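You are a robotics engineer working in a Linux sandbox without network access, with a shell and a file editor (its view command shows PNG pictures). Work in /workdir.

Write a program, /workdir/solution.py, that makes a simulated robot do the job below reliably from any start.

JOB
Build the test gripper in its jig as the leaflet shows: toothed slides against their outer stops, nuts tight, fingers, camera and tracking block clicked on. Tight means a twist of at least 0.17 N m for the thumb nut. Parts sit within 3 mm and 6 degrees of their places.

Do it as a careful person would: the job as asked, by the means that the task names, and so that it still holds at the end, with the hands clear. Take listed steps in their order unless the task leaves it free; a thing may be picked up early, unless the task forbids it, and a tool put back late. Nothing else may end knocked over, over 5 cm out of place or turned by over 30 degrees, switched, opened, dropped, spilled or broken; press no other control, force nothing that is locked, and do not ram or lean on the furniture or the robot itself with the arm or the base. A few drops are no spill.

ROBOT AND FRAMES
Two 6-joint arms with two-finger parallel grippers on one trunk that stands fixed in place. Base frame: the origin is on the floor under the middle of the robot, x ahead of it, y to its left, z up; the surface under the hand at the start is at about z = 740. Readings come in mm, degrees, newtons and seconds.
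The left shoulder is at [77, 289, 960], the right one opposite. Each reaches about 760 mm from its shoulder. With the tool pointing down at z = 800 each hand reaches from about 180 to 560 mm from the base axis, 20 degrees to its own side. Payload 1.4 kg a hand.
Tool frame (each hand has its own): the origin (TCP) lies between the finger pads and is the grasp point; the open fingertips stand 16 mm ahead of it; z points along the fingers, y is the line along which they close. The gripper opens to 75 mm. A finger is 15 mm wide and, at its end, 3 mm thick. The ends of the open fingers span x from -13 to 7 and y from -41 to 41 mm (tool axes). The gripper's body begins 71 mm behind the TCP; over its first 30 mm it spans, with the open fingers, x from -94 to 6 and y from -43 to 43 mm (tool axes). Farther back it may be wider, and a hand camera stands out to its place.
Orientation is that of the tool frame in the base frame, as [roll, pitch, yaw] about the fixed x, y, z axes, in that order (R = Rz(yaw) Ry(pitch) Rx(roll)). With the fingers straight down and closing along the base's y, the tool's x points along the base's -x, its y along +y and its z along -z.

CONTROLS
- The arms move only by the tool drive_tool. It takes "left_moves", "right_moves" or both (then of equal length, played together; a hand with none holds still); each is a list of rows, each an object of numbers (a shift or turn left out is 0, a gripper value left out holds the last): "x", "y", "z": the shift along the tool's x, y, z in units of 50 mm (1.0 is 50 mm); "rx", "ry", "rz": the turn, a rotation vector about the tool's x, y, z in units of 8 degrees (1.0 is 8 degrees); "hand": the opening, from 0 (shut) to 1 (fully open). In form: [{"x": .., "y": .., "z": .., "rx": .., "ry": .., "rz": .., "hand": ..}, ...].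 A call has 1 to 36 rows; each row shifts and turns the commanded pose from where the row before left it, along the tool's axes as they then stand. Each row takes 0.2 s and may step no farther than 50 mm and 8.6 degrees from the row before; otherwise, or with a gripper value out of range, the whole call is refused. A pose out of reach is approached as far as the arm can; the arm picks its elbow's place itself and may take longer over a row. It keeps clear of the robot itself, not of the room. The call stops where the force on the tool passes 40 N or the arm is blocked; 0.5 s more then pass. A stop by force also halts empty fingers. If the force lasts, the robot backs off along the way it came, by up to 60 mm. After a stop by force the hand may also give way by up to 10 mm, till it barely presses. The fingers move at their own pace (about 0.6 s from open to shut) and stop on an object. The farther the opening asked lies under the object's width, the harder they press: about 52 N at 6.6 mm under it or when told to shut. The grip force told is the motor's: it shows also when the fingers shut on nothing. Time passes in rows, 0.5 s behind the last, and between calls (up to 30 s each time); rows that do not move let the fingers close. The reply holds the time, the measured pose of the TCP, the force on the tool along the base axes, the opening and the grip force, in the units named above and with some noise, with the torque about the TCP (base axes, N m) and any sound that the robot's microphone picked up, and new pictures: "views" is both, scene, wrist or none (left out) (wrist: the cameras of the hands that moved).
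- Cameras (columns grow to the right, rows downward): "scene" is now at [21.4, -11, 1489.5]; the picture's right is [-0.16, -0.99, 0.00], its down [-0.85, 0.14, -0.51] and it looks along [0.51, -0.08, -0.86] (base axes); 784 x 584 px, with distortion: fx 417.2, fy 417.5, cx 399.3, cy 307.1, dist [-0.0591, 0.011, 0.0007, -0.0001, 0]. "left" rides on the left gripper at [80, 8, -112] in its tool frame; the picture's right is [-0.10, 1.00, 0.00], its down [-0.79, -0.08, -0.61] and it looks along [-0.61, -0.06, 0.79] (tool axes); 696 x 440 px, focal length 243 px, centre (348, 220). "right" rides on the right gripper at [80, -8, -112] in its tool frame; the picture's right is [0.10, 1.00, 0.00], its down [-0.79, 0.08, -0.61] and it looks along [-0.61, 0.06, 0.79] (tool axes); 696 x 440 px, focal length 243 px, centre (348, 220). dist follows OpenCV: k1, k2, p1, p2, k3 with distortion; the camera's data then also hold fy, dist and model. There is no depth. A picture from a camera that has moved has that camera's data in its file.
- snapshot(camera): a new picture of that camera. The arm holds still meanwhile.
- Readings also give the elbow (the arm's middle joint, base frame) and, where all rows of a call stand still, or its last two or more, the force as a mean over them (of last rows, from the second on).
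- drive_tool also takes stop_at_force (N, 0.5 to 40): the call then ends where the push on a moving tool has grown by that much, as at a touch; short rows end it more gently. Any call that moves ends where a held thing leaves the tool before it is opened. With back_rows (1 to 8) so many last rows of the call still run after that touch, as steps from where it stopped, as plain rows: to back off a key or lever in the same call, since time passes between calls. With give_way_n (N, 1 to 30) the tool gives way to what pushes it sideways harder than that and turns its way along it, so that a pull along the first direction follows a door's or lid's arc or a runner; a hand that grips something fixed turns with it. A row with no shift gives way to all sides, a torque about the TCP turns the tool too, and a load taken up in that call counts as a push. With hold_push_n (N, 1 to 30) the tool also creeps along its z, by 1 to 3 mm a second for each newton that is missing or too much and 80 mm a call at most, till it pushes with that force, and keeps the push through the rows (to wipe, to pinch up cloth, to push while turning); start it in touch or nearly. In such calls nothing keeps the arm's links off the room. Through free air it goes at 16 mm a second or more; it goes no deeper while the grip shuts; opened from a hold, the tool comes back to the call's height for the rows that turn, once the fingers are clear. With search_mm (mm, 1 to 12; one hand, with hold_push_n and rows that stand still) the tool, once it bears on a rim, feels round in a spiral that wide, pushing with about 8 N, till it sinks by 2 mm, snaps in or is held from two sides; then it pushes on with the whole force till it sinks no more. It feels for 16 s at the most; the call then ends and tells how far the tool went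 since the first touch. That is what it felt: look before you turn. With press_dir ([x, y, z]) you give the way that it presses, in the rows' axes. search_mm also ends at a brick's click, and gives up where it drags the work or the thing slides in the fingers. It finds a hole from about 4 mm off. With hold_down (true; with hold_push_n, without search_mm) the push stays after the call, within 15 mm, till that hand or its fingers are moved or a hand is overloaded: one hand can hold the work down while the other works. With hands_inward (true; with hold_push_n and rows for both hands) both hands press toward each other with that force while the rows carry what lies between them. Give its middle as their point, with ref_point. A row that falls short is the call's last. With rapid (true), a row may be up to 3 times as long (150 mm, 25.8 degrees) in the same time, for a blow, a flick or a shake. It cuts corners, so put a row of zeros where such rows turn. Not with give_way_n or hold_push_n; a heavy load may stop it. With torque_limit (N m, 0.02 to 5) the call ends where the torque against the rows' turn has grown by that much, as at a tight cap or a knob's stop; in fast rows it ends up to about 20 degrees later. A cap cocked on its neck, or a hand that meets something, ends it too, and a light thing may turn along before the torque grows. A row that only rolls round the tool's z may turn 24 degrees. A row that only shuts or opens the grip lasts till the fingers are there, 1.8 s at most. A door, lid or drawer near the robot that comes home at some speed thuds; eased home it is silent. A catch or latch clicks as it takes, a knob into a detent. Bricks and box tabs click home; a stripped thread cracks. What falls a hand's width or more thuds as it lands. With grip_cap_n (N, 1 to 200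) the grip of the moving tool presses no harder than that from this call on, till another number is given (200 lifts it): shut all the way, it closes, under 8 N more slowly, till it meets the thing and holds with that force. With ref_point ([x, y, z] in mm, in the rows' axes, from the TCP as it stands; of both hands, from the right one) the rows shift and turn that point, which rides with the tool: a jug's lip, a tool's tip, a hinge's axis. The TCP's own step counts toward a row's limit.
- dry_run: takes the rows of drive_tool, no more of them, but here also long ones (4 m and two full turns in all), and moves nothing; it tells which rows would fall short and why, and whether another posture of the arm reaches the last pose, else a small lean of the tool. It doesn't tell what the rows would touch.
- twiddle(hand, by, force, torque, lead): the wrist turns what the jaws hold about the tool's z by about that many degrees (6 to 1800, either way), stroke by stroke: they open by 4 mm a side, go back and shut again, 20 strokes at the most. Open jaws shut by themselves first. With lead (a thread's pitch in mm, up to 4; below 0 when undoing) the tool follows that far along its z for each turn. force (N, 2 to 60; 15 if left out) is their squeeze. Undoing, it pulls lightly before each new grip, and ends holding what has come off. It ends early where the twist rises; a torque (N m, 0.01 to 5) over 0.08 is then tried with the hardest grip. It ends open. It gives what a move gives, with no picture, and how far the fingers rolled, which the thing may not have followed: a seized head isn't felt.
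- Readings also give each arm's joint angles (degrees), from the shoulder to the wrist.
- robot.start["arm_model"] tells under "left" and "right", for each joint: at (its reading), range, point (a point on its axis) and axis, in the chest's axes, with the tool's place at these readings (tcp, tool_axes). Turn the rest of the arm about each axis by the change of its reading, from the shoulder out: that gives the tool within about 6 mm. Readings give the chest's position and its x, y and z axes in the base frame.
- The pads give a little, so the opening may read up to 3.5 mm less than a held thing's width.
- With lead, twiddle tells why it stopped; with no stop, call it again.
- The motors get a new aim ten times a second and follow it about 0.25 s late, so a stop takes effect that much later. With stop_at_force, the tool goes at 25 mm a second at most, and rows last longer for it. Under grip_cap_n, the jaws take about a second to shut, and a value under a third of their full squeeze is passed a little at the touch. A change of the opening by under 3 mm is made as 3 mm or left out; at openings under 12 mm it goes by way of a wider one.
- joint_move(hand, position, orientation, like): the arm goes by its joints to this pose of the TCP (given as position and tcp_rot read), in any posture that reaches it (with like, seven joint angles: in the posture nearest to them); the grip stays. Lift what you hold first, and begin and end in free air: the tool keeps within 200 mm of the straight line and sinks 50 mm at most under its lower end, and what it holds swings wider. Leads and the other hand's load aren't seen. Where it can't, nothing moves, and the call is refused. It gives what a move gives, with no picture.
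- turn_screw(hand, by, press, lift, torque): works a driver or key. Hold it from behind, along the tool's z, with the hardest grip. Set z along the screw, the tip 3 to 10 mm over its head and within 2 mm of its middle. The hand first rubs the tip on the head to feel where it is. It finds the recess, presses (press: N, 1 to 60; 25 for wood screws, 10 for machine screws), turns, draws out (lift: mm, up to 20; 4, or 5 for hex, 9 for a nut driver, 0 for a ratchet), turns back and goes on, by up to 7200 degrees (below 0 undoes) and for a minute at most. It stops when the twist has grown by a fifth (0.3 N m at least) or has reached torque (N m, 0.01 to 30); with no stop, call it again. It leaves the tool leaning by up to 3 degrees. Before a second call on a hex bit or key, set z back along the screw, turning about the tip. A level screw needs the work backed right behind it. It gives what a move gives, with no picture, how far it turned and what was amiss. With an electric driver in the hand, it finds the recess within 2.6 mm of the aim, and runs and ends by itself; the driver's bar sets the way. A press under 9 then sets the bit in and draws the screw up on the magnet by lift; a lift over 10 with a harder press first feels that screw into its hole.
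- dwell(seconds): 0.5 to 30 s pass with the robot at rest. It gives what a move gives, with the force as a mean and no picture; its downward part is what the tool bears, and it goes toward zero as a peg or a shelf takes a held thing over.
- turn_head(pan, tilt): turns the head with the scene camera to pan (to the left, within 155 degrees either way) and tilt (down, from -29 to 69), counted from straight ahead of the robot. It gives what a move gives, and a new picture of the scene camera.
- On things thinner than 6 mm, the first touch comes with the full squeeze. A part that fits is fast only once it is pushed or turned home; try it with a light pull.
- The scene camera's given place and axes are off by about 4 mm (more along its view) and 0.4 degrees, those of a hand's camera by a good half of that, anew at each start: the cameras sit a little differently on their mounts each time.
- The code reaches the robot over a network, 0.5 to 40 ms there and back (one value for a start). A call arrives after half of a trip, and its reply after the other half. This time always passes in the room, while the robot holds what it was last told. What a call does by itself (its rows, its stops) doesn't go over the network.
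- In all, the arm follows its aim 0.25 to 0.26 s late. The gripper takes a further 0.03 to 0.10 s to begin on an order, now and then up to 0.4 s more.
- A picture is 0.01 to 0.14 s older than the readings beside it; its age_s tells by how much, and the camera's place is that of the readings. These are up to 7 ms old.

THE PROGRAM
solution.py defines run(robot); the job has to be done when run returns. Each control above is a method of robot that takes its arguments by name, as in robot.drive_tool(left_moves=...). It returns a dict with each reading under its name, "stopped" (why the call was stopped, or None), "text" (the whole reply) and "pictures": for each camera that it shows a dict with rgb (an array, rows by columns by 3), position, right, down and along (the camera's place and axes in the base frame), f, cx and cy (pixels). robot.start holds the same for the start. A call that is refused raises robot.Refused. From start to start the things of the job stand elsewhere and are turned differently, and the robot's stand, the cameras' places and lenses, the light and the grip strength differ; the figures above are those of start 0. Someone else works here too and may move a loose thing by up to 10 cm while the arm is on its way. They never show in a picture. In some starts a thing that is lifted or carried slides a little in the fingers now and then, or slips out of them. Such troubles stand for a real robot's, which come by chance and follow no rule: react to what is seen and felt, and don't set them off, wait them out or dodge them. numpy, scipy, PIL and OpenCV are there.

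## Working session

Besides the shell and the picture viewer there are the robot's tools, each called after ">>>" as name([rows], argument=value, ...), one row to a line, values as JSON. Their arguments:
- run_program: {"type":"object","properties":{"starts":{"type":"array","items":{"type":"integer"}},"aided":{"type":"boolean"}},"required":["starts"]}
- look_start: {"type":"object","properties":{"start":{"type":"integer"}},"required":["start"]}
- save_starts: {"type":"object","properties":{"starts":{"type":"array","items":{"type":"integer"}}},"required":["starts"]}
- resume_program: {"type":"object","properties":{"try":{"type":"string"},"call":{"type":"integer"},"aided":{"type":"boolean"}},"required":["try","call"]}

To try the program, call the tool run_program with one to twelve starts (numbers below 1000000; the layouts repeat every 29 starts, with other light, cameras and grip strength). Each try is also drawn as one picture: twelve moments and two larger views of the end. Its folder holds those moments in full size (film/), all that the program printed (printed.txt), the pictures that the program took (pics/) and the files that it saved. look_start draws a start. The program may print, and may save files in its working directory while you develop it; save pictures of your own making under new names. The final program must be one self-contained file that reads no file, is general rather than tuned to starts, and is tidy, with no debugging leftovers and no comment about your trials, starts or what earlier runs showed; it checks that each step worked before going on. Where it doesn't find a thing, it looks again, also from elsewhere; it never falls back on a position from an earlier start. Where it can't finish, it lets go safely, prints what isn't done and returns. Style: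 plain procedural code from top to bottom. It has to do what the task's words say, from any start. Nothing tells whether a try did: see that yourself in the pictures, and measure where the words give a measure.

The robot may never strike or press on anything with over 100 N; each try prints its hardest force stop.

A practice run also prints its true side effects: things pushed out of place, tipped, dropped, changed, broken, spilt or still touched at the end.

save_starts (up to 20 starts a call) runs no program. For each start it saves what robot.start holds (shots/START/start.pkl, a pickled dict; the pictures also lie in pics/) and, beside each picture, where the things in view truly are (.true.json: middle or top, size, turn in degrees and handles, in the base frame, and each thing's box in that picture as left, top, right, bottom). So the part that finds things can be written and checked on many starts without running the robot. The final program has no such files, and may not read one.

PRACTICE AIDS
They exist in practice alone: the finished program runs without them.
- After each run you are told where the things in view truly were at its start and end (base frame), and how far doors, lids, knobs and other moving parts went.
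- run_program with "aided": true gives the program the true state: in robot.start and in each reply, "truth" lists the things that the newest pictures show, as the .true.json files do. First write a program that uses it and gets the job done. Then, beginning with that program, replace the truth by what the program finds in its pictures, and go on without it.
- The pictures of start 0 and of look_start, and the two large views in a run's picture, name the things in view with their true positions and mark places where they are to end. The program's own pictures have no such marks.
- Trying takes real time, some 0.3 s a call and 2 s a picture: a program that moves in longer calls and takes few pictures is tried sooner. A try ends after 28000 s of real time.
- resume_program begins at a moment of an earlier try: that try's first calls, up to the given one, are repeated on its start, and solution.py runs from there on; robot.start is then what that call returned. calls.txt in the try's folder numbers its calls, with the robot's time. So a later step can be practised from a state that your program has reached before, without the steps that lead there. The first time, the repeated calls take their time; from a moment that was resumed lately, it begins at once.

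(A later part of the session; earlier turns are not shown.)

```bash
cd /workdir && cat src/a_geom.py src/b_shapes.py src/c_kit.py
```

```text
"""Builds the test gripper in its jig with two arms, following the leaflet.

The parts are known by their dimensions. They are found by colour in the head camera's picture and measured by
fitting their edges to the hand cameras' pictures. One Kalman filter keeps their places and the arms' reading errors.
Each part is picked, regrasped on the table where need be, lined up over its seat by sight and pushed home by feel.
"""

import itertools

import cv2
import numpy as np
from scipy.spatial import ConvexHull
from scipy.spatial.transform import Rotation

# ---------------------------------------------------------------------------
# Poses: 4 x 4 matrices, millimetres and degrees
# ---------------------------------------------------------------------------

UP = np.array([0.0, 0.0, 1.0])


def pose(R=None, p=(0, 0, 0)):
    T = np.eye(4)
    if R is not None:
        T[:3, :3] = R
    T[:3, 3] = p
    return T


def shift(x=0.0, y=0.0, z=0.0):
    return pose(None, (x, y, z))


def axis_turn(i, j, degrees):
    a = np.radians(degrees)
    T = np.zeros(np.shape(a) + (4, 4)) + np.eye(4)
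    T[..., i, i] = T[..., j, j] = np.cos(a)
    T[..., j, i] = np.sin(a)
    T[..., i, j] = -T[..., j, i]
    return T


def rx(degrees):
    return axis_turn(1, 2, degrees)


def ry(degrees):
    return axis_turn(2, 0, degrees)


def rz(degrees):
    return axis_turn(0, 1, degrees)


def inverse(T):
    result = np.array(T)
    result[..., :3, :3] = np.swapaxes(T[..., :3, :3], -1, -2)
    result[..., :3, 3:] = -result[..., :3, :3] @ T[..., :3, 3:]
    return result


def apply(T, points):
    if T.ndim == 2:
        return np.asarray(points) @ T[:3, :3].T + T[:3, 3]
    return np.asarray(points) @ np.swapaxes(T[..., :3, :3], -1, -2) + T[..., None, :3, 3]


def about(point, T):
    """The motion T made about a point instead of the origin."""
    return pose(None, point) @ T @ pose(None, -np.asarray(point, float))


def from_twist(v):
    """Pose from a shift (first three values) and a rotation vector (last three)."""
    return pose(cv2.Rodrigues(np.radians(np.array(v[3:], float)))[0], v[:3])


def from_twists(rows):
    T = np.tile(np.eye(4), (len(rows), 1, 1))
    T[:, :3, :3], T[:, :3, 3] = Rotation.from_rotvec(rows[:, 3:], degrees=True).as_matrix(), rows[:, :3]
    return T


def to_twist(T):
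    R = T[:3, :3]
    w = np.array([R[2, 1] - R[1, 2], R[0, 2] - R[2, 0], R[1, 0] - R[0, 1]]) / 2
    s, c = length(w), (np.trace(R) - 1) / 2
    if c < -0.9:
        return np.r_[T[:3, 3], Rotation.from_matrix(R).as_rotvec(degrees=True)]
    return np.r_[T[:3, 3], np.degrees(w * (np.arctan2(s, c) / s if s > 1e-9 else 1))]


def adjoint(T):
    """Carries a small twist from the frame T into the frame in which T is given."""
    A = np.zeros((6, 6))
    A[:3, :3] = A[3:, 3:] = T[:3, :3]
    x, y, z = np.radians(T[:3, 3])
    A[:3, 3:] = np.array([[0, -z, y], [z, 0, -x], [-y, x, 0]]) @ T[:3, :3]
    return A


def turn_onto(a, b):
    """The shortest turn that takes the direction a to b."""
    return pose(Rotation.align_vectors([b], [a])[0].as_matrix())


def between(A, B, fraction):
    return A @ from_twist(fraction * to_twist(inverse(A) @ B))


def length(v):
    return float(np.sqrt(np.dot(v, v)))


def dot(a, b):
    return np.einsum("...i,...i->...", a, b)


def unit(v):
    v = np.asarray(v, float)
    return v / np.maximum(np.sqrt(dot(v, v)), 1e-9)[..., None]


def cross(a, b):
    return a[..., [1, 2, 0]] * b[..., [2, 0, 1]] - a[..., [2, 0, 1]] * b[..., [1, 2, 0]]


def angle_between(a, b):
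    return np.degrees(np.arccos(np.clip(dot(unit(a), unit(b)), -1, 1)))


def gap(A, B):
    """Distance and angle between two poses."""
    v = to_twist(inverse(A) @ B)
    return length(v[:3]), length(v[3:])


def heading(v):
    return np.degrees(np.arctan2(v[..., 1], v[..., 0]))


def wrap(degrees, period=360.0):
    return (degrees + period / 2) % period - period / 2


def thinned(count, most):
    """At most so many evenly spread indices."""
    return np.linspace(0, count - 1, min(most, count)).astype(int)


# ---------------------------------------------------------------------------
# Shapes: convex solids (they hide and collide) with sampled edges (they are seen)
# An edge sample is a row: axis point, tangent, two face normals, radius, kind.
# ---------------------------------------------------------------------------

CREASE, SMOOTH, MARK = 0, 1, 2
EDGE_STEP = 2.0


def edge_rows(points, tangent, first, second, radius, kind):
    rows = np.zeros((len(points), 14))
    rows[:, 0:3], rows[:, 3:6], rows[:, 6:9], rows[:, 9:12] = points, tangent, first, second
    rows[:, 12], rows[:, 13] = radius, kind
    return rows


def spread(a, b, keep_off=0.5):
    """Evenly spaced points between a and b."""
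    a, b = np.asarray(a, float), np.asarray(b, float)
    span = length(b - a)
    count = int(max(0.0, span - 2 * keep_off) / EDGE_STEP + 0.613)
    keep = min(0.5, keep_off / max(span, 1e-6))
    return a + np.outer(keep + (1 - 2 * keep) * (np.arange(count) + 0.5) / max(count, 1), b - a)


def contour(corners, radius):
    """Samples and outward normals of a counter-clockwise polygon with rounded corners, and the corners' arcs."""
    corners = np.array(corners, float)
    along = unit(np.roll(corners, -1, 0) - corners)
    out = np.c_[along[:, 1], -along[:, 0]]
    before = np.roll(out, 1, 0)
    centres = corners - radius * (out + before) / (1 + dot(out, before))[:, None]
    points, normals = [], []
    for i, centre in enumerate(centres):
        side = spread(centre, centres[(i + 1) % len(centres)], 0.0 if radius > 1.5 else 0.5)
        start = heading(before[i])
        sweep = wrap(heading(out[i]) - start)
        count = int(np.radians(sweep) * radius / EDGE_STEP + 0.613) if radius > 1.5 else 0
        angles = np.radians(start + sweep * (np.arange(count) + 0.5) / max(count, 1))
        arc = np.c_[np.cos(angles), np.sin(angles)]
        points += [centre + radius * arc, side + radius * out[i]]
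        normals += [arc, np.tile(out[i], (len(side), 1))]
    return np.vstack(points), lifted(np.vstack(normals), 0), list(zip(centres, before, out))


def lifted(points, z):
    return np.c_[points, np.full(len(points), float(z))]


def prism(corners, z0, z1, radius=0.0, bevel=0.0):
    """A convex polygon drawn up from z0 to z1, with rounded corners and bevelled rims."""
    points, normals, arcs = contour(corners, radius)
    ease = 1.7 * bevel
    rows = [edge_rows(lifted(points, z) - ease * (normals + way * UP), cross(UP, normals), way * UP, normals, ease,
                      CREASE) for z, way in ((z0, -1), (z1, 1))]
    planes, rim = [[0, 0, 1, z1], [0, 0, -1, -z0]], []
    for centre, before, after in arcs:
        line = spread([*centre, z0], [*centre, z1], 0.4 + bevel)
        rows.append(edge_rows(line, UP, [*before, 0], [*after, 0], radius, SMOOTH if radius > 1.5 else CREASE))
        for n in [after] + [unit(a * before + (3 - a) * after) for a in (1, 2) if radius > 1.5]:
            planes.append([*n, 0, n @ centre + radius])
            rim.append(centre + radius * n)
        rim += [centre + radius * before] * (radius > 0)
    return [dict(edges=np.vstack(rows), planes=np.array(planes, float),
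                 hull=np.vstack([lifted(rim, z0), lifted(rim, z1)]))]


def rectangle(x0, x1, y0, y1):
    return [(x0, y0), (x1, y0), (x1, y1), (x0, y1)]


def box(x0, x1, y0, y1, z0, z1, radius=0.0, bevel=0.0):
    return prism(rectangle(x0, x1, y0, y1), z0, z1, radius, bevel)


def square(x, y, side, z0, z1, radius=0.0, bevel=0.0):
    return box(x - side / 2, x + side / 2, y - side / 2, y + side / 2, z0, z1, radius, bevel)


def rod(x, y, diameter, z0, z1, bevel=0.0):
    return square(x, y, diameter, z0, z1, diameter / 2 - 1e-3, bevel)


def convex(points):
    """The convex solid round some points."""
    hull = ConvexHull(np.array(points, float))
    normals, rows = hull.equations[:, :3], []
    for i, j in ((i, j) for i, others in enumerate(hull.neighbors) for j in others if i < j):
        bend = angle_between(normals[i], normals[j])
        if bend > 0.5:
            a, b = hull.points[np.intersect1d(hull.simplices[i], hull.simplices[j])]
            rows.append(edge_rows(spread(a, b), unit(b - a), normals[i], normals[j], 0, CREASE if bend > 25 else SMOOTH))
    planes = np.unique((hull.equations * [1, 1, 1, -1]).round(4), axis=0)
    return [dict(edges=np.vstack(rows), planes=planes, hull=hull.points[hull.vertices])]


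def post(x, y, side, z0, z1, chamfer):
    """A square post with a chamfered end."""
    rings = [(side / 2, z0), (side / 2, z1 - chamfer), (side / 2 - chamfer, z1)]
    return convex([(x + a * half, y + b * half, z) for half, z in rings for a in (-1, 1) for b in (-1, 1)])


def mark(corners, z, radius=0.0):
    """The outline of a hole or of a print on a face that looks up."""
    points, normals, _ = contour(corners, radius)
    return [dict(edges=edge_rows(lifted(points, z), cross(UP, normals), UP, UP, 0, MARK))]


def square_mark(x, y, side, z, radius=0.0):
    return mark(rectangle(x - side / 2, x + side / 2, y - side / 2, y + side / 2), z, radius)


def round_mark(x, y, diameter, z):
    return square_mark(x, y, diameter, z, diameter / 2 - 1e-3)


def band(corners, z, radius):
    """A level line round an upright wall."""
    points, normals, _ = contour(corners, radius)
    return [dict(edges=edge_rows(lifted(points, z), cross(UP, normals), normals, normals, 0, MARK))]


def moved(T, pieces):
    result = []
    for piece in pieces:
        edges = piece["edges"].copy()
        edges[:, :3] = apply(T, edges[:, :3])
        for i in (3, 6, 9):
            edges[:, i:i + 3] = edges[:, i:i + 3] @ T[:3, :3].T
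        result.append(dict(edges=edges))
        if "planes" in piece:
            normals = piece["planes"][:, :3] @ T[:3, :3].T
            result[-1].update(planes=np.c_[normals, piece["planes"][:, 3] + normals @ T[:3, 3]],
                              hull=apply(T, piece["hull"]))
    return result


def twice(pieces):
    """The pieces and their copy half a turn round."""
    return pieces + moved(rz(180), pieces)


def shape(pieces, filling=None):
    """Joins pieces, less the edges at which a face runs on into another piece. A hollow thing names its filling."""
    solids = [p for p in pieces if "planes" in p]
    kept = []
    for piece in pieces:
        e = piece["edges"]
        keep = np.ones(len(e), bool)
        for other in solids:
            if other is not piece and "planes" in piece:
                for a, b in ((e[:, 6:9], e[:, 9:12]), (e[:, 9:12], e[:, 6:9])):
                    probe = e[:, :3] + (e[:, 12:13] + 0.3) * a + np.where(e[:, 13:] == SMOOTH, 0, e[:, 12:13] - 0.1) * b
                    keep &= (probe @ other["planes"][:, :3].T - other["planes"][:, 3]).max(1) > 0
        kept.append(e[keep])
    solids = filling or solids
    most = max(len(s["planes"]) for s in solids)
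    hull = np.vstack([s["hull"] for s in solids])
    centre = (hull.min(0) + hull.max(0)) / 2
    reach = np.linalg.norm(hull - centre, axis=1).max()
    rims = np.vstack([s["edges"] for s in solids])
    probes = np.vstack([hull, rims[:, :3] + rims[:, 12:13] * unit(rims[:, 6:9] + rims[:, 9:12])])
    cells = np.floor(probes / np.clip(reach / 10, 3.0, 20.0))
    return dict(edges=np.vstack(kept), hulls=[s["hull"] for s in solids], centre=centre, reach=reach,
                planes=np.array([np.resize(s["planes"], (most, 4)) for s in solids]),
                hull=hull[ConvexHull(hull).vertices], probes=probes[np.unique(cells, axis=0, return_index=True)[1]])


def distance_to(body, points):
    """How far at least points lie outside a shape, in its frame; negative inside."""
    planes = body["planes"]
    heights = planes[..., :3].reshape(-1, 3) @ points.T - planes[..., 3].reshape(-1, 1)
    return heights.reshape(len(planes), -1, len(points)).max(1).min(0)


def least_distances(body, T, groups):
    """For each group of points, how far at least it lies outside a shape at a pose; exact only near it."""
    points = apply(inverse(T), groups)
    distances = np.linalg.norm(points - body["centre"], axis=-1) - body["reach"]
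    near = distances < 50
    if near.any():
        distances[near] = distance_to(body, points[near])
    return distances.min(-1)


def clearance(first, second, enough):
    """The least distance between two lists of (shape, pose), up to a distance that is enough."""
    least = enough
    centres = np.array([apply(T, body["centre"]) for body, T in second]).reshape(-1, 3)
    reaches = np.array([body["reach"] for body, _ in second])
    for body, T in first:
        apart = np.linalg.norm(centres - apply(T, body["centre"]), axis=1) - reaches - body["reach"]
        for other, U in (second[i] for i in np.flatnonzero(apart < least)):
            relative = inverse(U) @ T
            for a, b, into in ((body, other, relative), (other, body, inverse(relative))):
                points = apply(into, a["probes"])
                points = points[np.linalg.norm(points - b["centre"], axis=1) < b["reach"] + max(least, 0)]
                if len(points):
                    least = min(least, distance_to(b, points).min())
    return least


# ---------------------------------------------------------------------------
# The kit: each part in its own frame (z up from its foot), its colours, grips and seats
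# The housing's frame has x along it to the right and y away from the robot, at the table's level.
# ---------------------------------------------------------------------------

TABLE = 740.0
PLAIN, GREY, BLUE, YELLOW, ORANGE, GREEN, HIDDEN = range(7)
X_AXIS, Y_AXIS, Z_AXIS = np.eye(3)
UNDERSIDE = rx(180)
MARKER = np.array([[0, 0, 0, 0, 0, 0], [0, 0, 1, 1, 1, 0], [0, 1, 1, 0, 1, 0],
                   [0, 0, 1, 0, 1, 0], [0, 0, 1, 1, 0, 0], [0, 0, 0, 0, 0, 0]])


def jig_shape():
    screws = round_mark(79.3, 33.9, 8, 6.5) + round_mark(79.3, -33.9, 8, 6.5)
    return shape(box(-90.6, 90.6, -45.1, 45.1, 0, 6, 6.5, 0.5) + box(-50, 50, -28.5, 28.5, 6, 17, 3, 0.5)
                 + twice(screws + box(62.8, 78.3, -8, 8, 6, 28.3)))


def cross_plate(z0, z1, bevel):
    """The outline that housing, deck and cover share."""
    return box(-50, 50, -27, 27, z0, z1, 4.5, bevel) + box(-10, 10, -48, 48, z0, z1, 6.4, bevel)


def housing_shape():
    return shape(cross_plate(28.3, 34, 0.5) + box(-84, 84, -14, 14, 28.3, 34, 4.4, 0.5)
                 + box(-45, 45, -23.6, 23.6, 6, 28.3) + twice(rod(0, 38, 5.9, 34, 72, 0.8))
                 + rod(-70, 0, 7.8, 34, 44, 0.6) + square(70, 0, 10, 34, 44, 0, 0.6)
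                 + mark(rectangle(-10.8, 30.8, -11.7, 11.7), 34) + mark(rectangle(-27.9, -24.7, -20.7, 20.7), 34))


def rack_shape():
    return shape(box(-85, 85, -26.6, 26.6, 0, 5, 5.4, 0.5) + box(-62.3, -48.2, -25, 25, 5, 14.2, 2, 0.5)
                 + square(-1, 0, 8, 5, 14.1, 0, 0.5) + square(52.5, 0, 8, 5, 14.1, 0, 0.5)
                 + twice(round_mark(76, 0, 8, 5.5)))


def leaflet_shape():
    sheet = moved(rx(69), box(-210, 210, 0, 297, -3, 0))
    stand = convex([(x, y, z) for x in (-210, 210) for y, z in ((4, 0), (190, 0), (108, 272))])
    return shape(sheet, sheet + stand + box(-210, 210, -16, 4, 0, 8))


def servo_shape():
    outline = rectangle(-10, 30, -11, 11)
    return shape(prism(outline, 0, 34, 2.2) + rod(0, 0, 8, 34, 39) + post(0, 0, 6, 39, 52, 1.2)
                 + band(outline, 7.7, 2.2) + band(outline, 26, 2.2))


def card_shape():
    return shape(box(-0.75, 0.75, -20, 20, 0, 28) + box(-4, 4, -15, 15, 26.5, 35))


def deck_shape():
    rib = rectangle(16.8, 46.4, 8, 9.8)
    marks = mark(rectangle(-46.4, 46.4, -22.3, 22.3), 23.6) + round_mark(0, 0, 9, 16)
    walls = box(46.4, 50, -24, 24, 16, 24) + box(-47, 47, 22.3, 27, 16, 24) + prism(rib, 16, 23.8)
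    holes = round_mark(0, 38, 6.5, 23.6) + moved(UNDERSIDE, round_mark(0, 38, 6.5, -0.3))
    return shape(cross_plate(0, 23.9, 0.35) + marks + twice(holes + mark(rib, 23.7)),
                 box(-50, 50, -27, 27, 0, 16, 4.5) + twice(walls + box(-10, 10, 22.3, 48, 0, 24, 6.4)))


def pinion_shape():
    tooth = prism([(9.2, -1.45), (12, -1.4), (14, -0.6), (14, 0.6), (12, 1.4), (9.2, 1.45)], 0, 7.2)
    teeth = [piece for k in range(12) for piece in moved(rz(30 * k), tooth)]
    return shape(rod(0, 0, 19.4, 0, 7.2) + rod(0, 0, 14, 7.2, 19.1, 0.85) + teeth + square_mark(0, 0, 7.2, 18)
                 + moved(UNDERSIDE, square_mark(0, 0, 7.2, -1)))


def slide_shape():
    tooth = prism([(-2.36, -14.3), (2.36, -14.3), (0.8, -10.35), (-0.8, -10.35)], 0, 7.6)
    teeth = [piece for k in range(6) for piece in moved(shift(-16.1 - 2 * np.pi * k), tooth)]
    return shape(box(-8.1, 7.9, -22, 6, 0, 7.6) + box(-50.1, -8.1, -22, -14.3, 0, 7.6) + teeth
                 + box(-7.1, 7, -6, 6, 7.6, 13.4, 0, 0.3) + post(0, 0, 9.9, 13.4, 25.6, 1.2))


def cover_shape():
    holes = twice(mark(rectangle(13, 45.9, -6.5, 6.5), 0) + round_mark(0, 38, 6.6, 0))
    return shape(cross_plate(0, 4.1, 0.35) + rod(0, 0, 22.7, 4.1, 15, 0.35) + round_mark(0, 0, 14.9, 14.8)
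                 + moved(shift(z=3.9), holes) + moved(UNDERSIDE, holes))


def nut_shape():
    return shape(rod(0, 0, 14.3, 0, 6.3, 0.4) + rod(0, 0, 25, 6.3, 16, 0.5) + round_mark(0, 0, 6.3, 15.7)
                 + moved(UNDERSIDE, round_mark(0, 0, 6.3, -0.3)))


def block_shape():
    return shape(square(0, 0, 24, 0, 23.6, 1.6, 0.6) + square_mark(0, 0, 16.8, 23.6))


def camera_shape():
    return shape(square(0, 0, 24, 0, 23, 2.7, 0.8) + rod(0, 0, 14.9, 23, 29.6, 0.2)
                 + moved(UNDERSIDE, square_mark(0, 0, 12.2, -0.4)))


def finger_shape():
    profiles = [rectangle(-9.1, 9.1, 0, 15.7), [(-9.1, 15.7), (9.1, 15.7), (-5, 34.2), (-13.1, 34.2)],
                [(-13.1, 34.2), (-5, 34.2), (-5, 53.2), (-5.8, 54), (-12.3, 54), (-13.1, 53.2)]]
    return shape([piece for profile in profiles for piece in moved(rx(90), prism(profile, -8, 8))]
                 + moved(UNDERSIDE, square_mark(0, 0, 11.4, -0.3)))


def tip_shape():
    return shape(box(-7, 7, -11, 11, 0, 18, 2.4, 0.4) + moved(UNDERSIDE, mark(rectangle(-4.5, 4.5, -8.5, 8.5), -0.2)))


def spots(tone, points, normal=UP):
    """Places on a part that look dark (tone 0) or light (tone 1): rows of point, normal and tone."""
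    return np.array([[*point, *normal, tone] for point in points], float)


def ring(radius, z, count=8):
    return rz(np.arange(count) * 360 / count)[:, :3, 0] * radius + [0, 0, z]


def cube_faces(z):
    steps = (-7, -2.5, 2.5, 7)
    return np.vstack([spots(1, [12 * n + a * cross(UP, n) + (z + b) * UP for a in steps for b in steps], n)
                      for n in ring(1, 0, 4)])


def hole_tones(z, inside, outside, normal):
    return np.vstack([spots(0, ring(inside, z), normal), spots(1, ring(outside, z), normal)])


def marker_tones():
    cells = [spots(MARKER[i, j], [(2.8 * j - 7, 7 - 2.8 * i, 23.6)]) for i in range(6) for j in range(6)]
    return np.vstack(cells + [spots(1, ring(10.2, 23.6, 4)), cube_faces(12), hole_tones(0, 2, 9, -UP)])


def camera_tones():
    lens = [spots(0, [7.5 * n + [0, 0, 26.5]], n) for n in ring(1, 0)]
    return np.vstack(lens + [spots(0, ring(6, 29.6)), cube_faces(12), hole_tones(0, 3, 9, -UP)])


def flat_grips(points, *widths, cost=0):
    """Grips (point, closing axis, width, cost) across x, y and z; a width of None leaves that axis out."""
    return [(point, axis, width, cost) for point in points for axis, width in zip(np.eye(3), widths) if width]


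def round_grips(z, diameter, count, cost=0):
    return [((0, 0, z), axis, diameter, cost) for axis in ring(1, 0, 2 * count)[:count]]


def and_higher(grips):
    """The grips with copies higher up, which keep the corner of a leaning fingertip off what lies below."""
    return [(point + rise * UP, axis, width, cost + rise / 2) for point, axis, width, cost in grips for rise in (0, 2, 4)]


# A kind: its shape, colours, how many turns about z look alike, the spots that tell its faces apart, and its grips.
KINDS = {
    "table": dict(shape=shape(box(-360, 360, -650, 650, -25, 0)), colours=[PLAIN], turns=2),
    "jig": dict(shape=jig_shape(), colours=[GREY], turns=2),
    "housing": dict(shape=housing_shape(), colours=[GREY], turns=1),
    "rack": dict(shape=rack_shape(), colours=[GREY], turns=1),
    "leaflet": dict(shape=leaflet_shape(), colours=[GREY, BLUE, ORANGE, GREEN], turns=1),
    "servo": dict(shape=servo_shape(), colours=[GREY, ORANGE], turns=1,
                  grips=flat_grips([(10, 0, 26)], 40, 22) + flat_grips([(10, 0, 30)], 40, 22, cost=3)),
    "card": dict(shape=card_shape(), colours=[GREEN, GREY], turns=2,
                 grips=flat_grips([(0, 0, 31)], 8, 30)),
    "deck": dict(shape=deck_shape(), colours=[BLUE], turns=2,
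                 grips=flat_grips([(0, -38, 15), (0, 38, 15)], 20) + flat_grips([(-28, 0, 15), (28, 0, 15)], None, 54)),
    "pinion": dict(shape=pinion_shape(), colours=[YELLOW], turns=4, rolls=True,
                   tones=np.vstack([hole_tones(19.1, 2, 6, UP), hole_tones(0, 2, 7, -UP)]),
                   grips=and_higher(flat_grips([(0, 0, 14.5)], 14, 14)) + round_grips(3.6, 28, 6, 3)
                   + flat_grips([(0, 0, 9.5)], None, None, 19)),
    "slide": dict(shape=slide_shape(), colours=[YELLOW], turns=1,
                  grips=and_higher(flat_grips([(0, 0, 21)], 9.9, 9.9)) + flat_grips([(0, -14, 3.8)], 16, None, 7.6)
                  + flat_grips([(-25, -17, 3.8)], None, 11.6, 7.6)),
    "cover": dict(shape=cover_shape(), colours=[GREY], turns=2, rolls=True,
                  grips=and_higher(round_grips(11, 22.7, 6)) + flat_grips([(0, -38, 2), (0, 38, 2)], 20, None, 4.1)),
    "nut": dict(shape=nut_shape(), colours=[YELLOW], turns=24,
                tones=np.vstack([hole_tones(16, 1, 8, UP), hole_tones(0, 1, 5.5, -UP)]),
                grips=round_grips(11.5, 25, 12) + flat_grips([(0, 0, 8)], None, None, 16)),
    "block": dict(shape=block_shape(), colours=[GREY], turns=1, tones=marker_tones(),
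                  grips=flat_grips([(0, 0, 13)], 24, 24, 23.6)),
    "camera": dict(shape=camera_shape(), colours=[GREY], turns=4, tones=camera_tones(),
                   grips=flat_grips([(0, 0, 12.5)], 24, 24)),
    "finger": dict(shape=finger_shape(), colours=[BLUE], turns=1,
                   grips=flat_grips([(-9, 0, 44)], 8.1, 16) + flat_grips([(0, 0, 8.5)], 18.2, 16)),
    "tip": dict(shape=tip_shape(), colours=[ORANGE], turns=2, tones=hole_tones(0, 1.5, 6, -UP),
                grips=flat_grips([(0, 0, 10)], 14, 22, 18)),
}

CARD_IN_RACK = shift(-55.3, 0, 5)


def leaflet_step(label, kind, on, seat, entry, free=0, drop=0, push=6):
    """A part with its seat on an earlier one. Then, as heights over the seat: where it first meets the work, to where
    it goes in freely, and from where it may be let go. Last, the push that it may need."""
    return dict(label=label, kind=kind, on=on, seat=seat, entry=entry, free=free, drop=drop, push=push)


STEPS = [
    leaflet_step("servo", "servo", "housing", shift(0, 0, 11), 23, drop=10),
    leaflet_step("driver card", "card", "housing", shift(-26.3, 0, 10), 24, drop=5),
    leaflet_step("guide deck", "deck", "housing", shift(0, 0, 34.8), 37),
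    leaflet_step("pinion", "pinion", "housing", shift(0, 0, 51), 12, drop=3),
    leaflet_step("left slide", "slide", "housing", rz(180) @ shift(38.3, 0, 51.3), 8, drop=2),
    leaflet_step("right slide", "slide", "housing", shift(38.3, 0, 51.3), 8, drop=2),
    leaflet_step("cover", "cover", "housing", shift(0, 0, 59.8), 12.2),
    leaflet_step("far thumb nut", "nut", "housing", shift(0, 38, 64), 8, free=6),
    leaflet_step("near thumb nut", "nut", "housing", shift(0, -38, 64), 8, free=6),
    leaflet_step("tracking block", "block", "housing", shift(-70, 0, 34), 10, free=4, push=25),
    leaflet_step("wrist camera", "camera", "housing", shift(70, 0, 34), 10, free=4, push=25),
    leaflet_step("left finger", "finger", "left slide", shift(0, 0, 13.4), 12, free=4, push=25),
    leaflet_step("right finger", "finger", "right slide", shift(0, 0, 13.4), 12, free=4, push=25),
    leaflet_step("left fingertip", "tip", "left finger", shift(-9, 0, 38.6), 16, free=6, push=25),
    leaflet_step("right fingertip", "tip", "right finger", shift(-9, 0, 38.6), 16, free=6, push=25),
]


def alike(kind):
    """The turns about its z after which a part looks and fits the same."""
    return rz(np.arange(KINDS[kind]["turns"]) * 360 / KINDS[kind]["turns"])


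def resting_poses(kind):
    """The ways in which a part can lie firmly on a level top, upright first, with its middle over the origin."""
    if "rests" not in KINDS[kind]:
        body = KINDS[kind]["shape"]
        solids = [ConvexHull(points) for points in body["hulls"]]
        points = body["hull"] - np.average([s.points.mean(0) for s in solids], 0, [s.volume for s in solids])
        faces = ConvexHull(points).equations
        ups = [UP]
        for up in -faces[np.argsort(-faces[:, 3]), :3] if "grips" in KINDS[kind] else []:
            heights = -(apply(turn_onto(up, UP), points) @ np.vstack([UP, unit(ring(0.12, 1, 16))]).T).min(0)
            if heights.argmin() == 0 and angle_between(alike(kind)[:, None, :3, :3] @ up, np.array(ups)).min() > 16:
                ups.append(up)
        turns = [turn_onto(up, UP) for up in ups]
        KINDS[kind]["rests"] = [shift(*-apply(T, body["centre"])[:2], -apply(T, body["hull"])[:, 2].min()) @ T
                                for T in turns]
    return KINDS[kind]["rests"]
```

```bash
cd /workdir && cat src/d_edges.py src/e_arm.py src/f_world.py
```

```text
# ---------------------------------------------------------------------------
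# Fitting shapes to the edges in a picture; poses here are in the camera's frame
# ---------------------------------------------------------------------------

OUTLINE_DOUBT = 0.25  # pixels by which blur may swell or shrink an outline


def make_view(picture):
    """A picture without lens distortion, with its camera's data."""
    rgb = np.ascontiguousarray(picture["rgb"])
    f, centre = float(picture["f"]), np.array([picture["cx"], picture["cy"]], float)
    if "dist" in picture:
        lens = np.array([[f, 0, centre[0]], [0, picture.get("fy", f), centre[1]], [0, 0, 1]])
        ideal = np.array([[f, 0, centre[0]], [0, f, centre[1]], [0, 0, 1]])
        maps = cv2.initUndistortRectifyMap(lens, np.array(picture["dist"], float), None, ideal,
                                           rgb.shape[1::-1], cv2.CV_32FC1)
        rgb = cv2.remap(rgb, maps[0], maps[1], cv2.INTER_CUBIC, borderMode=cv2.BORDER_REPLICATE)
    axes = Rotation.from_matrix(np.c_[picture["right"], picture["down"], picture["along"]]).as_matrix()
    return dict(rgb=rgb, smooth=cv2.GaussianBlur(rgb.astype(np.float32), (0, 0), 0.6), f=f, centre=centre - 0.5,
                told=pose(axes, picture["position"]), fields={})


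def project(view, points):
    return points[..., :2] / np.maximum(points[..., 2:], 1e-3) * view["f"] + view["centre"]


def in_picture(view, pixels, border=3):
    height, width = view["rgb"].shape[:2]
    return ((pixels >= border) & (pixels <= np.array([width, height]) - 1 - border)).all(-1)


def sample(image, pixels):
    flat = pixels.reshape(len(pixels), -1, 2).astype(np.float32)
    values = cv2.remap(image, flat, None, cv2.INTER_LINEAR, borderMode=cv2.BORDER_REPLICATE)
    return values.reshape(pixels.shape[:-1] + image.shape[2:])


def silhouette(view, shapes, size=None):
    """The mask of a list of (shape, pose)."""
    mask = np.zeros(size or view["rgb"].shape[:2], np.uint8)
    for points in (apply(T, hull) for body, T in shapes for hull in body["hulls"]):
        ahead, behind = points[points[:, 2] > 10], points[points[:, 2] <= 10]
        if len(ahead) and len(behind):
            reach = behind - ahead[:, None]
            cuts = ahead[:, None] + reach * (10 - ahead[:, None, 2:]) / reach[..., 2:]
            ahead = np.vstack([ahead, cuts.reshape(-1, 3)])
        if len(ahead):
            cv2.fillConvexPoly(mask, cv2.convexHull((16 * project(view, ahead)).astype(np.int32)), 1, shift=4)
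    return mask


def hidden(points, blockers, grow):
    """Which points lie behind one of the blockers, a list of (shape, pose)."""
    result = np.zeros(len(points), bool)
    rays = unit(points)
    for body, T in blockers:
        aside = cross(rays, apply(T, body["centre"]))
        near = np.flatnonzero((dot(aside, aside) < (body["reach"] + 3) ** 2) & ~result)
        if len(near):
            back = inverse(T)
            normals, offsets = body["planes"][..., :3], body["planes"][..., 3:] + grow
            rate = normals @ (back[:3, :3] @ points[near].T) + 1e-12
            t = (offsets - normals @ back[:3, 3:]) / rate
            enter, leave = np.where(rate < 0, t, 0).max(1), np.where(rate > 0, t, 1).min(1)
            result[near] = (np.maximum(enter, 0) < np.minimum(leave, 1)).any(0)
    return result


def visible_edges(view, body, T, blockers):
    """The edges that the camera sees: rows of point, tangent, outward normal (body frame) and an outline flag."""
    e = body["edges"]
    axis, tangent, first, second, radius, kind = e[:, 0:3], e[:, 3:6], e[:, 6:9], e[:, 9:12], e[:, 12:13], e[:, 13]
    middle = unit(first + second)
    sight = unit(inverse(T)[:3, 3] - axis - radius * middle)
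    a, b = dot(first, sight), dot(second, sight)
    outline = (a > 0) != (b > 0)
    across = unit(cross(tangent, sight))
    across *= np.where(dot(across, middle) < 0, -1, 1)[:, None]
    points = axis + radius * np.where(outline[:, None], across, middle)
    seen = apply(T, points)
    keep = (outline | (np.minimum(a, b) > 0.12) & (kind != SMOOTH)) & (np.abs(dot(tangent, sight)) < 0.97)
    index = np.flatnonzero(keep & (seen[:, 2] > 15) & in_picture(view, project(view, seen)))
    lifted_off = apply(T, points[index] + 0.3 * sight[index] + 0.3 * middle[index])
    index = index[~hidden(lifted_off, [(body, T)], -0.45) & ~hidden(lifted_off, blockers, 0.0)]
    return np.c_[points, tangent, across, outline][index]


def edge_lines(view, T, edges):
    """Pixels of edge points, the edges' outward normals in the picture, and how these pixels move with a twist."""
    seen = apply(T, edges[:, :3])
    pixels = project(view, seen)
    along = unit(project(view, apply(T, edges[:, :3] + 0.1 * edges[:, 3:6])) - pixels)
    normals = np.c_[along[:, 1], -along[:, 0]]
    side = dot(normals, project(view, apply(T, edges[:, :3] + 0.1 * edges[:, 6:9])) - pixels)
    normals *= np.where(side < 0, -1, 1)[:, None]
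    pull = (np.c_[normals, -dot(normals, seen[:, :2]) / seen[:, 2]] * (view["f"] / seen[:, 2:])) @ T[:3, :3]
    return pixels, normals, np.c_[pull, np.radians(cross(edges[:, :3], pull))]


def find_edges(view, pixels, normals, span):
    """Offsets along the normals to the likeliest edges within span pixels, and how distinct these are (0 to 1)."""
    steps = np.arange(-np.ceil(span) - 1, np.ceil(span) + 1.1, 0.5)
    along = np.c_[-normals[:, 1], normals[:, 0]]
    line = pixels[:, None] + steps[None, :, None] * normals[:, None]
    profile = sum(sample(view["smooth"], line + k * along[:, None]) for k in (-1.2, 0, 1.2)) / 3
    slope = np.linalg.norm(profile[:, 2:] - profile[:, :-2], axis=2)
    level = profile.mean((1, 2))[:, None]
    left, mid, right = slope[:, :-2], slope[:, 1:-1], slope[:, 2:]
    distinct = mid ** 2 / (mid ** 2 + (5 + 0.06 * level) ** 2)
    merit = np.where((mid >= left) & (mid > right), distinct * mid ** 0.35 * np.exp(-(steps[2:-2] / span) ** 2), 0)
    rows, best = np.arange(len(pixels)), merit.argmax(1)
    left, mid, right = left[rows, best], mid[rows, best], right[rows, best]
    fine = 0.25 * (left - right) / np.minimum(left - 2 * mid + right, -1e-6)
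    return steps[2:-2][best] + np.clip(fine, -0.3, 0.3), np.where(merit[rows, best] > 0, distinct[rows, best], 0)


def edge_evidence(view, T, edges, span):
    """What the picture says about a twist of the body: information matrix, gradient and the share of edges met."""
    pixels, normals, rates = edge_lines(view, T, edges)
    offsets, distinct = find_edges(view, pixels, normals, span)
    weight = distinct * (0.5 + 0.5 * edges[:, 9]) / (1 + (offsets / (0.4 * span)) ** 2) ** 2
    met = np.average(distinct * np.exp(-(offsets / 1.1) ** 2), weights=0.5 + 0.5 * edges[:, 9])
    weight *= min(1.0, 0.25 * EDGE_STEP * view["f"] / length(T[:3, 3])) / (0.35 + 0.25 * span) ** 2
    rates = np.c_[rates, edges[:, 9]]
    H, g = rates.T @ (rates * weight[:, None]), rates.T @ (weight * offsets)
    swelling = H[:6, 6] / (H[6, 6] + 1 / OUTLINE_DOUBT ** 2)
    return H[:6, :6] - np.outer(swelling, H[6, :6]), g[:6] - swelling * g[6], met


def edge_field(view, blur):
    """Per pixel: edge strength times the cosine and sine of twice the edge normal's angle."""
    if blur not in view["fields"]:
        image = cv2.GaussianBlur(view["rgb"].astype(np.float32), (0, 0), max(0.8, 0.4 * blur))
        gx, gy = (cv2.Sobel(image, cv2.CV_32F, *d, scale=0.125 * max(1.0, 0.5 * blur)) for d in ((1, 0), (0, 1)))
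        xx, yy, xy = dot(gx, gx), dot(gy, gy), dot(gx, gy)
        scale = xx + yy + (4 + 0.08 * image.mean(2)) ** 2
        view["fields"][blur] = cv2.GaussianBlur(np.dstack([(xx - yy) / scale, 2 * xy / scale]), (0, 0), 0.6 * blur)
    return view["fields"][blur]


def likely_twists(view, T, edges, cov):
    """Twists within their covariance at which the edges roughly fit the picture, found from coarse to fine."""
    edges = edges[thinned(len(edges), 120)]
    _, n, rates = edge_lines(view, T, edges)
    doubled = np.c_[n[:, 0] ** 2 - n[:, 1] ** 2, 2 * n[:, 0] * n[:, 1]]
    root = np.linalg.cholesky(cov)
    _, sizes, ways = np.linalg.svd(rates @ root / np.sqrt(len(edges)), full_matrices=False)
    chance, best, spread = np.random.default_rng(0), np.zeros((1, 6)), np.full(6, 1.5)
    for blur, finer in ((6, 3), (3, 1.5), (1.5, 0)):
        if sizes[0] > 0.9 and (finer == 0 or np.prod(1 + 4 * sizes / finer) > 1500):
            draws = np.repeat(best, 1800 // len(best), 0)
            draws = np.vstack([best, draws + chance.normal(size=draws.shape) * spread * (sizes > 0.3 * blur)])
            pixels = project(view, apply(T @ from_twists(draws @ ways @ root.T), edges[:, :3]))
            scores = (dot(sample(edge_field(view, blur), pixels), doubled) * in_picture(view, pixels, 0)).mean(1)
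            scores -= 0.003 * dot(draws, draws)
            kept = []
            for _ in range(6 if finer else 3):
                kept.append(scores.argmax())
                scores[np.linalg.norm((draws - draws[kept[-1]]) * sizes, axis=1) < 1.2 * blur] = -np.inf
            best, spread = draws[np.unique(kept)], np.minimum(1.0, 0.5 * blur / np.maximum(sizes, 1e-6))
    return best @ ways @ root.T


def fit_edges(view, body, T, cov, blockers):
    """The twist, within its covariance, that best lays a body's edges on the picture's; None if too few show."""
    edges = visible_edges(view, body, T, blockers)
    if len(edges) < 10:
        return None
    cov = cov + 1e-6 * np.eye(6)
    prior = np.linalg.inv(cov)

    def settle(twist, edges, spans):
        for span in spans:
            H, g, met = edge_evidence(view, T @ from_twist(twist), edges, span)
            g = g + H @ twist
            twist = np.linalg.solve(H + prior, g)
        surprise = twist @ prior @ twist
        return dict(twist=twist, H=H, g=g, met=met, surprise=surprise, length=(1 + edges[:, 9]).sum(),
                    merit=met - 0.004 * surprise)

    some = edges[thinned(len(edges), 200)]
    rough = max((settle(twist, some, (4, 3, 2.5, 2, 2)) for twist in likely_twists(view, T, edges, cov)),
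                key=lambda fit: fit["merit"])
    edges = visible_edges(view, body, T @ from_twist(rough["twist"]), blockers)
    return settle(rough["twist"], edges, (2, 2, 1.5, 1.5)) if len(edges) >= 10 else None


# ---------------------------------------------------------------------------
# The arms: kinematics and shapes
# ---------------------------------------------------------------------------

HANDS = ("left", "right")
SIDE = {"left": -1, "right": 1}
OTHER = {"left": "right", "right": "left"}
DOWN = ry(180)
WIDE_OPEN = 75.0
JOINT_LOW = np.array([-60.0, -40, 24, -88, 2, -118])
JOINT_HIGH = np.array([120.0, 118, 150, 88, 178, 118])
STIFFNESS = np.radians([80.0, 80, 80, 10, 10, 10])  # N m per degree
SLACK = np.array([0.25, 0.72, 0.7, 0.8, 0.4, 0.45])  # degrees by which friction lets a joint trail its aim
WRIST_TO_TOOL = shift(44, 0, 166.3)
LINK_WEIGHTS = [(1, 14.4, (0, 0, 132)), (2, 9.6, (-54, 0, 121)), (3, 4.6, (0, 0, 55)), (4, 3.9, (0, 0, 35)),
                (5, 6.9, (3, 0, 75))]
CAMERA_MOUNT = {"left": from_twist([80, 8, -112, -28.46, -31.34, 91.77]),
                "right": from_twist([80, -8, -112, -30.58, -27.69, 81.1])}


def jaw_pieces(side, opening, spare=0.0):
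    """A gripper finger's end, middle and root, from sections: z, least and most x, inner and outer y."""
    sections = [(16 + spare, -5.6 - spare, 5.9 + spare, 0, 2.4 + spare), (3, -17.8, 6.5, 0.5, 4.8), (-9.8, -28.1, 6.5, 1, 6.6),
                (-36, -50.2, 6.5, 2.1, 17.5), (-49, -94, 6.5, 2.7, 23), (-62, -94, 6.5, 2.7, 24)]
    rings = [[(x, side * (y + opening / 2), z) for x in (x0, x1) for y in (y0, y1)] for z, x0, x1, y0, y1 in sections]
    return [piece for a, b in ((0, 3), (2, 4), (3, 6)) for piece in convex(sum(rings[a:b], []))]


JAWS = {side: shape(jaw_pieces(side, 0, 0.8)) for side in (-1, 1)}
OPEN_JAWS = shape(jaw_pieces(-1, WIDE_OPEN)[:2] + jaw_pieces(1, WIDE_OPEN)[:2])
OPEN_JAWS["edges"] = OPEN_JAWS["edges"][(np.abs(OPEN_JAWS["edges"][:, 5]) > 0.1) | (OPEN_JAWS["edges"][:, 2] > 15)]
PALM = shape(box(-94, 10, -44, 44, -92, -62) + box(-94, -72, -25, 25, -108, -88) + rod(-44, 0, 60, -200, -88))
CAMERA_CASE = shape(box(-20, 80, -18, 18, -138, -116) + box(70, 102, -22, 22, -140, -102))
UPPER_ARM = shape(box(-40, 40, -50, 50, -40, 300))
FOREARM = shape(box(-95, -25, -38, 38, -25, 280))
WRIST = shape(box(-62, 40, -42, 42, -35, 110))


def shoulder(hand):
    return np.array([60.0, -300 * SIDE[hand], 960])


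def link_frames(hand, q):
    """The frames of the six links and of the tool."""
    s, q = SIDE[hand], np.moveaxis(q, -1, 0)
    steps = [shift(*shoulder(hand)) @ rz(s * q[0]), shift(20) @ ry(q[1]), shift(z=264) @ ry(q[2]),
             shift(-60, 0, 245) @ ry(q[3]), shift(z=74) @ rx(s * (q[4] - 90)), rz(s * q[5]), WRIST_TO_TOOL]
    return list(itertools.accumulate(steps, np.matmul))


def joint_axes(hand, frames):
    s = SIDE[hand]
    return [sign * F[..., :3, i] for F, i, sign in zip(frames, (2, 1, 1, 1, 0, 2), (s, 1, 1, 1, s, s))]


def joint_rates(hand, frames, point=(0, 0, 0)):
    """Per joint a column: the twist that a degree of it gives the hand, taken at a point, in base axes."""
    return np.array([np.r_[np.radians(cross(axis, point - F[:3, 3])), axis]
                     for F, axis in zip(frames, joint_axes(hand, frames))]).T


def gravity_torques(hand, q):
    frames = link_frames(hand, q)
    loads = [(k, weight / 1000, (frames[k] @ np.r_[point, 1])[..., :3]) for k, weight, point in LINK_WEIGHTS]
    return np.stack([sum(weight * dot(cross(UP, point - frames[j][..., :3, 3]), axis)
                         for k, weight, point in loads if k >= j)
                     for j, axis in enumerate(joint_axes(hand, frames))], -1)


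def joints_for(hand, T):
    """The joint angles for tool poses; a pose out of reach gets the stretched arm, which lies beyond the limits."""
    s = SIDE[hand]
    wrist = (T @ inverse(WRIST_TO_TOOL))[..., :3, 3] - shoulder(hand)
    swing = heading(wrist)
    M = rz(-swing) @ T
    pitch = np.arctan2(M[..., 0, 2], M[..., 2, 2]) % (2 * np.pi)
    out = np.hypot(wrist[..., 0], wrist[..., 1]) - 20 - 74 * np.sin(pitch)
    up = wrist[..., 2] - 74 * np.cos(pitch)
    upper, lower = 264.0, np.hypot(60, 245)
    bend = np.arccos(np.clip((out ** 2 + up ** 2 - upper ** 2 - lower ** 2) / (2 * upper * lower), -1, 1))
    lean = np.arctan2(out, up) - np.arctan2(lower * np.sin(bend), upper + lower * np.cos(bend))
    elbow = bend + np.arctan2(60, 245)
    return np.degrees(np.stack([s * np.radians(swing), lean, elbow, pitch - lean - elbow,
                                np.pi / 2 - s * np.arcsin(np.clip(M[..., 1, 2], -1, 1)),
                                s * np.arctan2(M[..., 1, 0], M[..., 1, 1])], -1))


def joint_room(q):
    """Degrees left to the nearest joint limit."""
    return np.minimum(q - JOINT_LOW, JOINT_HIGH - q).min(-1)


def jaw_shapes(tool, opening):
    return [(JAWS[side], tool @ shift(y=side * opening / 2)) for side in (-1, 1)]


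def hand_shapes(tool, opening):
    return jaw_shapes(tool, opening) + [(PALM, tool), (CAMERA_CASE, tool)]


# ---------------------------------------------------------------------------
# What is known: one Kalman filter over the arms' reading errors, the head camera and the things
# Its state is made of slots of six values. A thing's pose is given in its parent: the room, a hand or another thing.
# ---------------------------------------------------------------------------

ZERO, SAG, SHOULDER, MOUNT, DRIFT, JITTER = range(6)
ARM_DOUBT = np.array([[1.5, 1.5, 1.5, 3.0, 3.0, 3.0], [0.01, 0.15, 0.25, 1.2, 1.2, 1.2], [2.5, 2.5, 2.0, 0.5, 0.8, 0.3],
                      [2.0, 2.0, 2.0, 0.3, 0.3, 0.3], [0.07, 0.1, 0.1, 0.25, 0.25, 0.25],
                      [0.35, 0.35, 0.35, 0.1, 0.1, 0.1]])
HEAD_SLOT, SLOTS = 12, 52
FIT_DOUBT = np.array([0.1, 0.1, 0.1, 0.15, 0.15, 0.15])

ARMS = {}
THINGS = []
WORLD = {}


class Trouble(Exception):
    """Something did not go as planned."""


def slot(index):
    return slice(6 * index, 6 * index + 6)


def arm_slot(hand, which):
    return slot(6 * HANDS.index(hand) + which)


def reset_doubt(where, cov):
    WORLD["cov"][where, :] = WORLD["cov"][:, where] = 0
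    WORLD["cov"][where, where] = cov


def variance(spread):
    return np.diag(np.square(np.array(spread, float)))


def begin(robot):
    THINGS.clear()
    WORLD.update(robot=robot, cov=np.zeros((6 * SLOTS, 6 * SLOTS)), head=np.zeros(6), clutter=[], examined=[])
    reset_doubt(slot(HEAD_SLOT), variance([3, 3, 6, 0.4, 0.4, 0.4]))
    for hand in HANDS:
        ARMS[hand] = dict(errors=np.zeros((6, 6)), aim=read_pose(robot.start, hand), q=np.zeros(6))
        for which, doubt in enumerate(ARM_DOUBT):
            reset_doubt(arm_slot(hand, which), variance(doubt))
    take_readings(robot.start, HANDS)


def read_pose(reply, hand):
    return pose(Rotation.from_euler("xyz", reply[hand + "_tcp_rot"], degrees=True).as_matrix(), reply[hand + "_position"])


def take_readings(reply, driven):
    """Notes a reply's readings. With a move, the part of an arm's error that depends on its posture fades."""
    for hand, arm in ARMS.items():
        q = joints_for(hand, read_pose(reply, hand))
        arm.update(opening=reply[hand + "_grip_width"], force=np.array(reply[hand + "_ft_force"]))
        if hand in driven or np.abs(q - arm["q"]).max() > 1:
            for which, kept in ((DRIFT, np.exp(-length(q - arm["q"]) / 40)), (JITTER, 0.0)):
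                where = arm_slot(hand, which)
                arm["errors"][which] *= kept
                WORLD["cov"][where, :] *= kept
                WORLD["cov"][:, where] *= kept
                WORLD["cov"][where, where] += (1 - kept ** 2) * variance(ARM_DOUBT[which])
            arm["q"] = q


def joint_errors(hand, q):
    errors = ARMS[hand]["errors"]
    return errors[ZERO] + errors[SAG] * gravity_torques(hand, q) + errors[DRIFT]


def shoulder_error(hand):
    return about(shoulder(hand), from_twist(ARMS[hand]["errors"][SHOULDER]))


def true_frames(hand, q):
    """Where links and tool truly are at these joint readings."""
    return shoulder_error(hand) @ np.array(link_frames(hand, q + joint_errors(hand, q)))


def readings_for(hand, T):
    """The joint readings at which the tool truly has these poses."""
    q = joints_for(hand, inverse(shoulder_error(hand)) @ T)
    reading = q - joint_errors(hand, q - joint_errors(hand, q))
    return np.where(q[..., 2:3] < JOINT_LOW[2] - 5, q, reading)


def located(of):
    """The pose of a hand, a thing or the room (None), and its twist per unit of each of the filter's values."""
    rates = np.zeros((6, 6 * SLOTS))
    if of is None:
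        return np.eye(4), rates
    if isinstance(of, dict):
        parent, rates = located(of["parent"])
        T = parent @ of["pose"]
        rates[:, of["slot"]] = adjoint(T)
        return T, rates
    arm = ARMS[of]
    frames = true_frames(of, arm["q"])
    joints = joint_rates(of, frames)
    for which, part in ((ZERO, joints), (DRIFT, joints), (SAG, joints * gravity_torques(of, arm["q"])),
                        (SHOULDER, adjoint(shift(*shoulder(of)))), (JITTER, adjoint(frames[6]))):
        rates[:, arm_slot(of, which)] = part
    return frames[6] @ from_twist(arm["errors"][JITTER]), rates


def place_of(of):
    if isinstance(of, dict):
        return of["pose"] if of["parent"] is None else place_of(of["parent"]) @ of["pose"]
    return true_frames(of, ARMS[of]["q"])[6] @ from_twist(ARMS[of]["errors"][JITTER])


def middle_of(thing):
    return apply(place_of(thing), thing["shape"]["centre"])


def camera_located(view):
    if view["camera"] == "scene":
        T, rates = view["told"] @ from_twist(WORLD["head"]), located(None)[1]
        rates[:, slot(HEAD_SLOT)] = adjoint(T)
        return T, rates
    hand = view["camera"]
    tool, rates = located(hand)
    T = tool @ CAMERA_MOUNT[hand] @ from_twist(ARMS[hand]["errors"][MOUNT])
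    rates[:, arm_slot(hand, MOUNT)] = adjoint(T)
    return T, rates


def relative(first, second):
    """The second located thing as seen from the first, with the rates of its twist in its own frame."""
    return inverse(first[0]) @ second[0], adjoint(inverse(second[0])) @ (second[1] - first[1])


def learn(rates, H, g):
    """Takes in a measurement of rates @ state, given by its information matrix and gradient."""
    cross_cov = WORLD["cov"] @ rates.T
    gain = cross_cov @ np.linalg.inv(np.eye(len(H)) + H @ rates @ cross_cov)
    change = gain @ g
    cov = WORLD["cov"] - gain @ H @ cross_cov.T
    WORLD.update(cov=(cov + cov.T) / 2, head=WORLD["head"] + change[slot(HEAD_SLOT)])
    for i, hand in enumerate(HANDS):
        ARMS[hand]["errors"] += change[36 * i:36 * i + 36].reshape(6, 6)
    for thing in THINGS:
        thing["pose"] = thing["pose"] @ from_twist(change[thing["slot"]])


def hold_to(thing, frame, wanted, spread):
    """Takes in that a frame on a thing has the wanted pose in its parent, within a spread along each of its axes."""
    rates = located(None)[1]
    rates[:, thing["slot"]] = adjoint(inverse(frame))
    H = np.linalg.inv(variance(spread))
    learn(rates, H, H @ to_twist(inverse(thing["pose"] @ frame) @ wanted))


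def doubt_about(thing, axes, spread):
    """The covariance, in a thing's frame, of a spread about its middle along axes given in the base frame."""
    A = adjoint(pose(place_of(thing)[:3, :3].T @ axes[:3, :3], thing["shape"]["centre"]))
    return A @ variance(spread) @ A.T


def loosen(thing, axes, spread):
    WORLD["cov"][thing["slot"], thing["slot"]] += doubt_about(thing, axes, spread)


def add_thing(kind, T, spread, parent=None, body=None):
    taken = [thing["slot"] for thing in THINGS]
    free = [slot(i) for i in range(HEAD_SLOT + 1, SLOTS) if slot(i) not in taken]
    if not free:
        raise Trouble("there are more things on the table than can be kept track of")
    thing = dict(kind=kind, shape=body or KINDS[kind]["shape"], pose=T, parent=parent, slot=free[0])
    THINGS.append(thing)
    reset_doubt(thing["slot"], doubt_about(thing, np.eye(4), spread))
    return thing


def forget(thing):
    THINGS[:] = [other for other in THINGS if other is not thing]


def hand_over(thing, parent):
    """Makes a thing ride with another parent from where it is."""
    T, rates = relative(located(parent), located(thing))
    change = np.eye(6 * SLOTS)
    change[thing["slot"]] = rates
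    WORLD["cov"] = change @ WORLD["cov"] @ change.T
    thing.update(pose=T, parent=parent)


def things_of(kind):
    return [thing for thing in THINGS if thing["kind"] == kind]


def is_held(thing):
    return isinstance(thing["parent"], str)


def held_by(hand):
    return next((thing for thing in THINGS if is_held(thing) and thing["parent"] == hand), None)


def arm_shapes(hand, q=None, opening=None):
    """An arm with what it holds, as a list of (shape, pose)."""
    frames = true_frames(hand, ARMS[hand]["q"] if q is None else q)
    tool = place_of(hand) if q is None else frames[6]
    held = [(thing["shape"], tool @ thing["pose"]) for thing in [held_by(hand)] if thing]
    return (held + hand_shapes(tool, ARMS[hand]["opening"] if opening is None else opening)
            + [(WRIST, frames[3]), (FOREARM, frames[2]), (UPPER_ARM, frames[1])])


def thing_shapes(*but):
    """The things that are not in a hand, as a list of (shape, pose)."""
    return [(thing["shape"], place_of(thing)) for thing in THINGS
            if not is_held(thing) and not any(thing is other for other in but)]


def seen_from(camera, shapes):
    back = inverse(camera)
    return [(body, back @ T) for body, T in shapes]


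def blockers(view, body=None):
    """All that can hide a shape from a view's camera, in that camera's frame."""
    shapes = thing_shapes()
    for hand in HANDS:
        shapes += [pair for pair in arm_shapes(hand) if hand != view["camera"] or pair[0] is not CAMERA_CASE]
    camera = camera_located(view)[0]
    return seen_from(camera, [(other, T) for other, T in shapes
                              if body is None or other is not body[0] or not np.allclose(T, body[1], atol=1e-6)])


def fit_located(view, body, where, extra=0.0):
    """Fits a located shape to a picture; extra is a covariance that widens the search."""
    T, rates = relative(camera_located(view), where)
    far = max(1.0, length(apply(T, body["centre"])) / 130)
    A = adjoint(shift(*body["centre"]))
    floor = A @ variance(FIT_DOUBT * np.repeat([far ** 1.5, far], 3)) @ A.T
    fit = fit_edges(view, body, T, rates @ WORLD["cov"] @ rates.T + floor + extra, blockers(view, (body, where[0])))
    if fit:
        fit.update(rates=rates, floor=floor, pose=T @ from_twist(fit["twist"]))
    return fit


def tempered(fit):
    """A fit's information matrix and gradient, with what can't be trusted in any one picture allowed for."""
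    temper = np.linalg.inv(np.eye(6) + fit["H"] @ fit["floor"])
    return temper @ fit["H"], temper @ fit["g"]


def likelihood(fit, extra=0.0):
    """The logarithm of how likely a fit is, given what was known before it and an extra covariance."""
    H, g = tempered(fit)
    cov = fit["rates"] @ WORLD["cov"] @ fit["rates"].T + extra
    M = np.eye(6) + H @ cov
    return (g @ cov @ np.linalg.solve(M, g) - np.linalg.slogdet(M)[1]) / 2


def take_in(fit):
    learn(fit["rates"], *tempered(fit))
```

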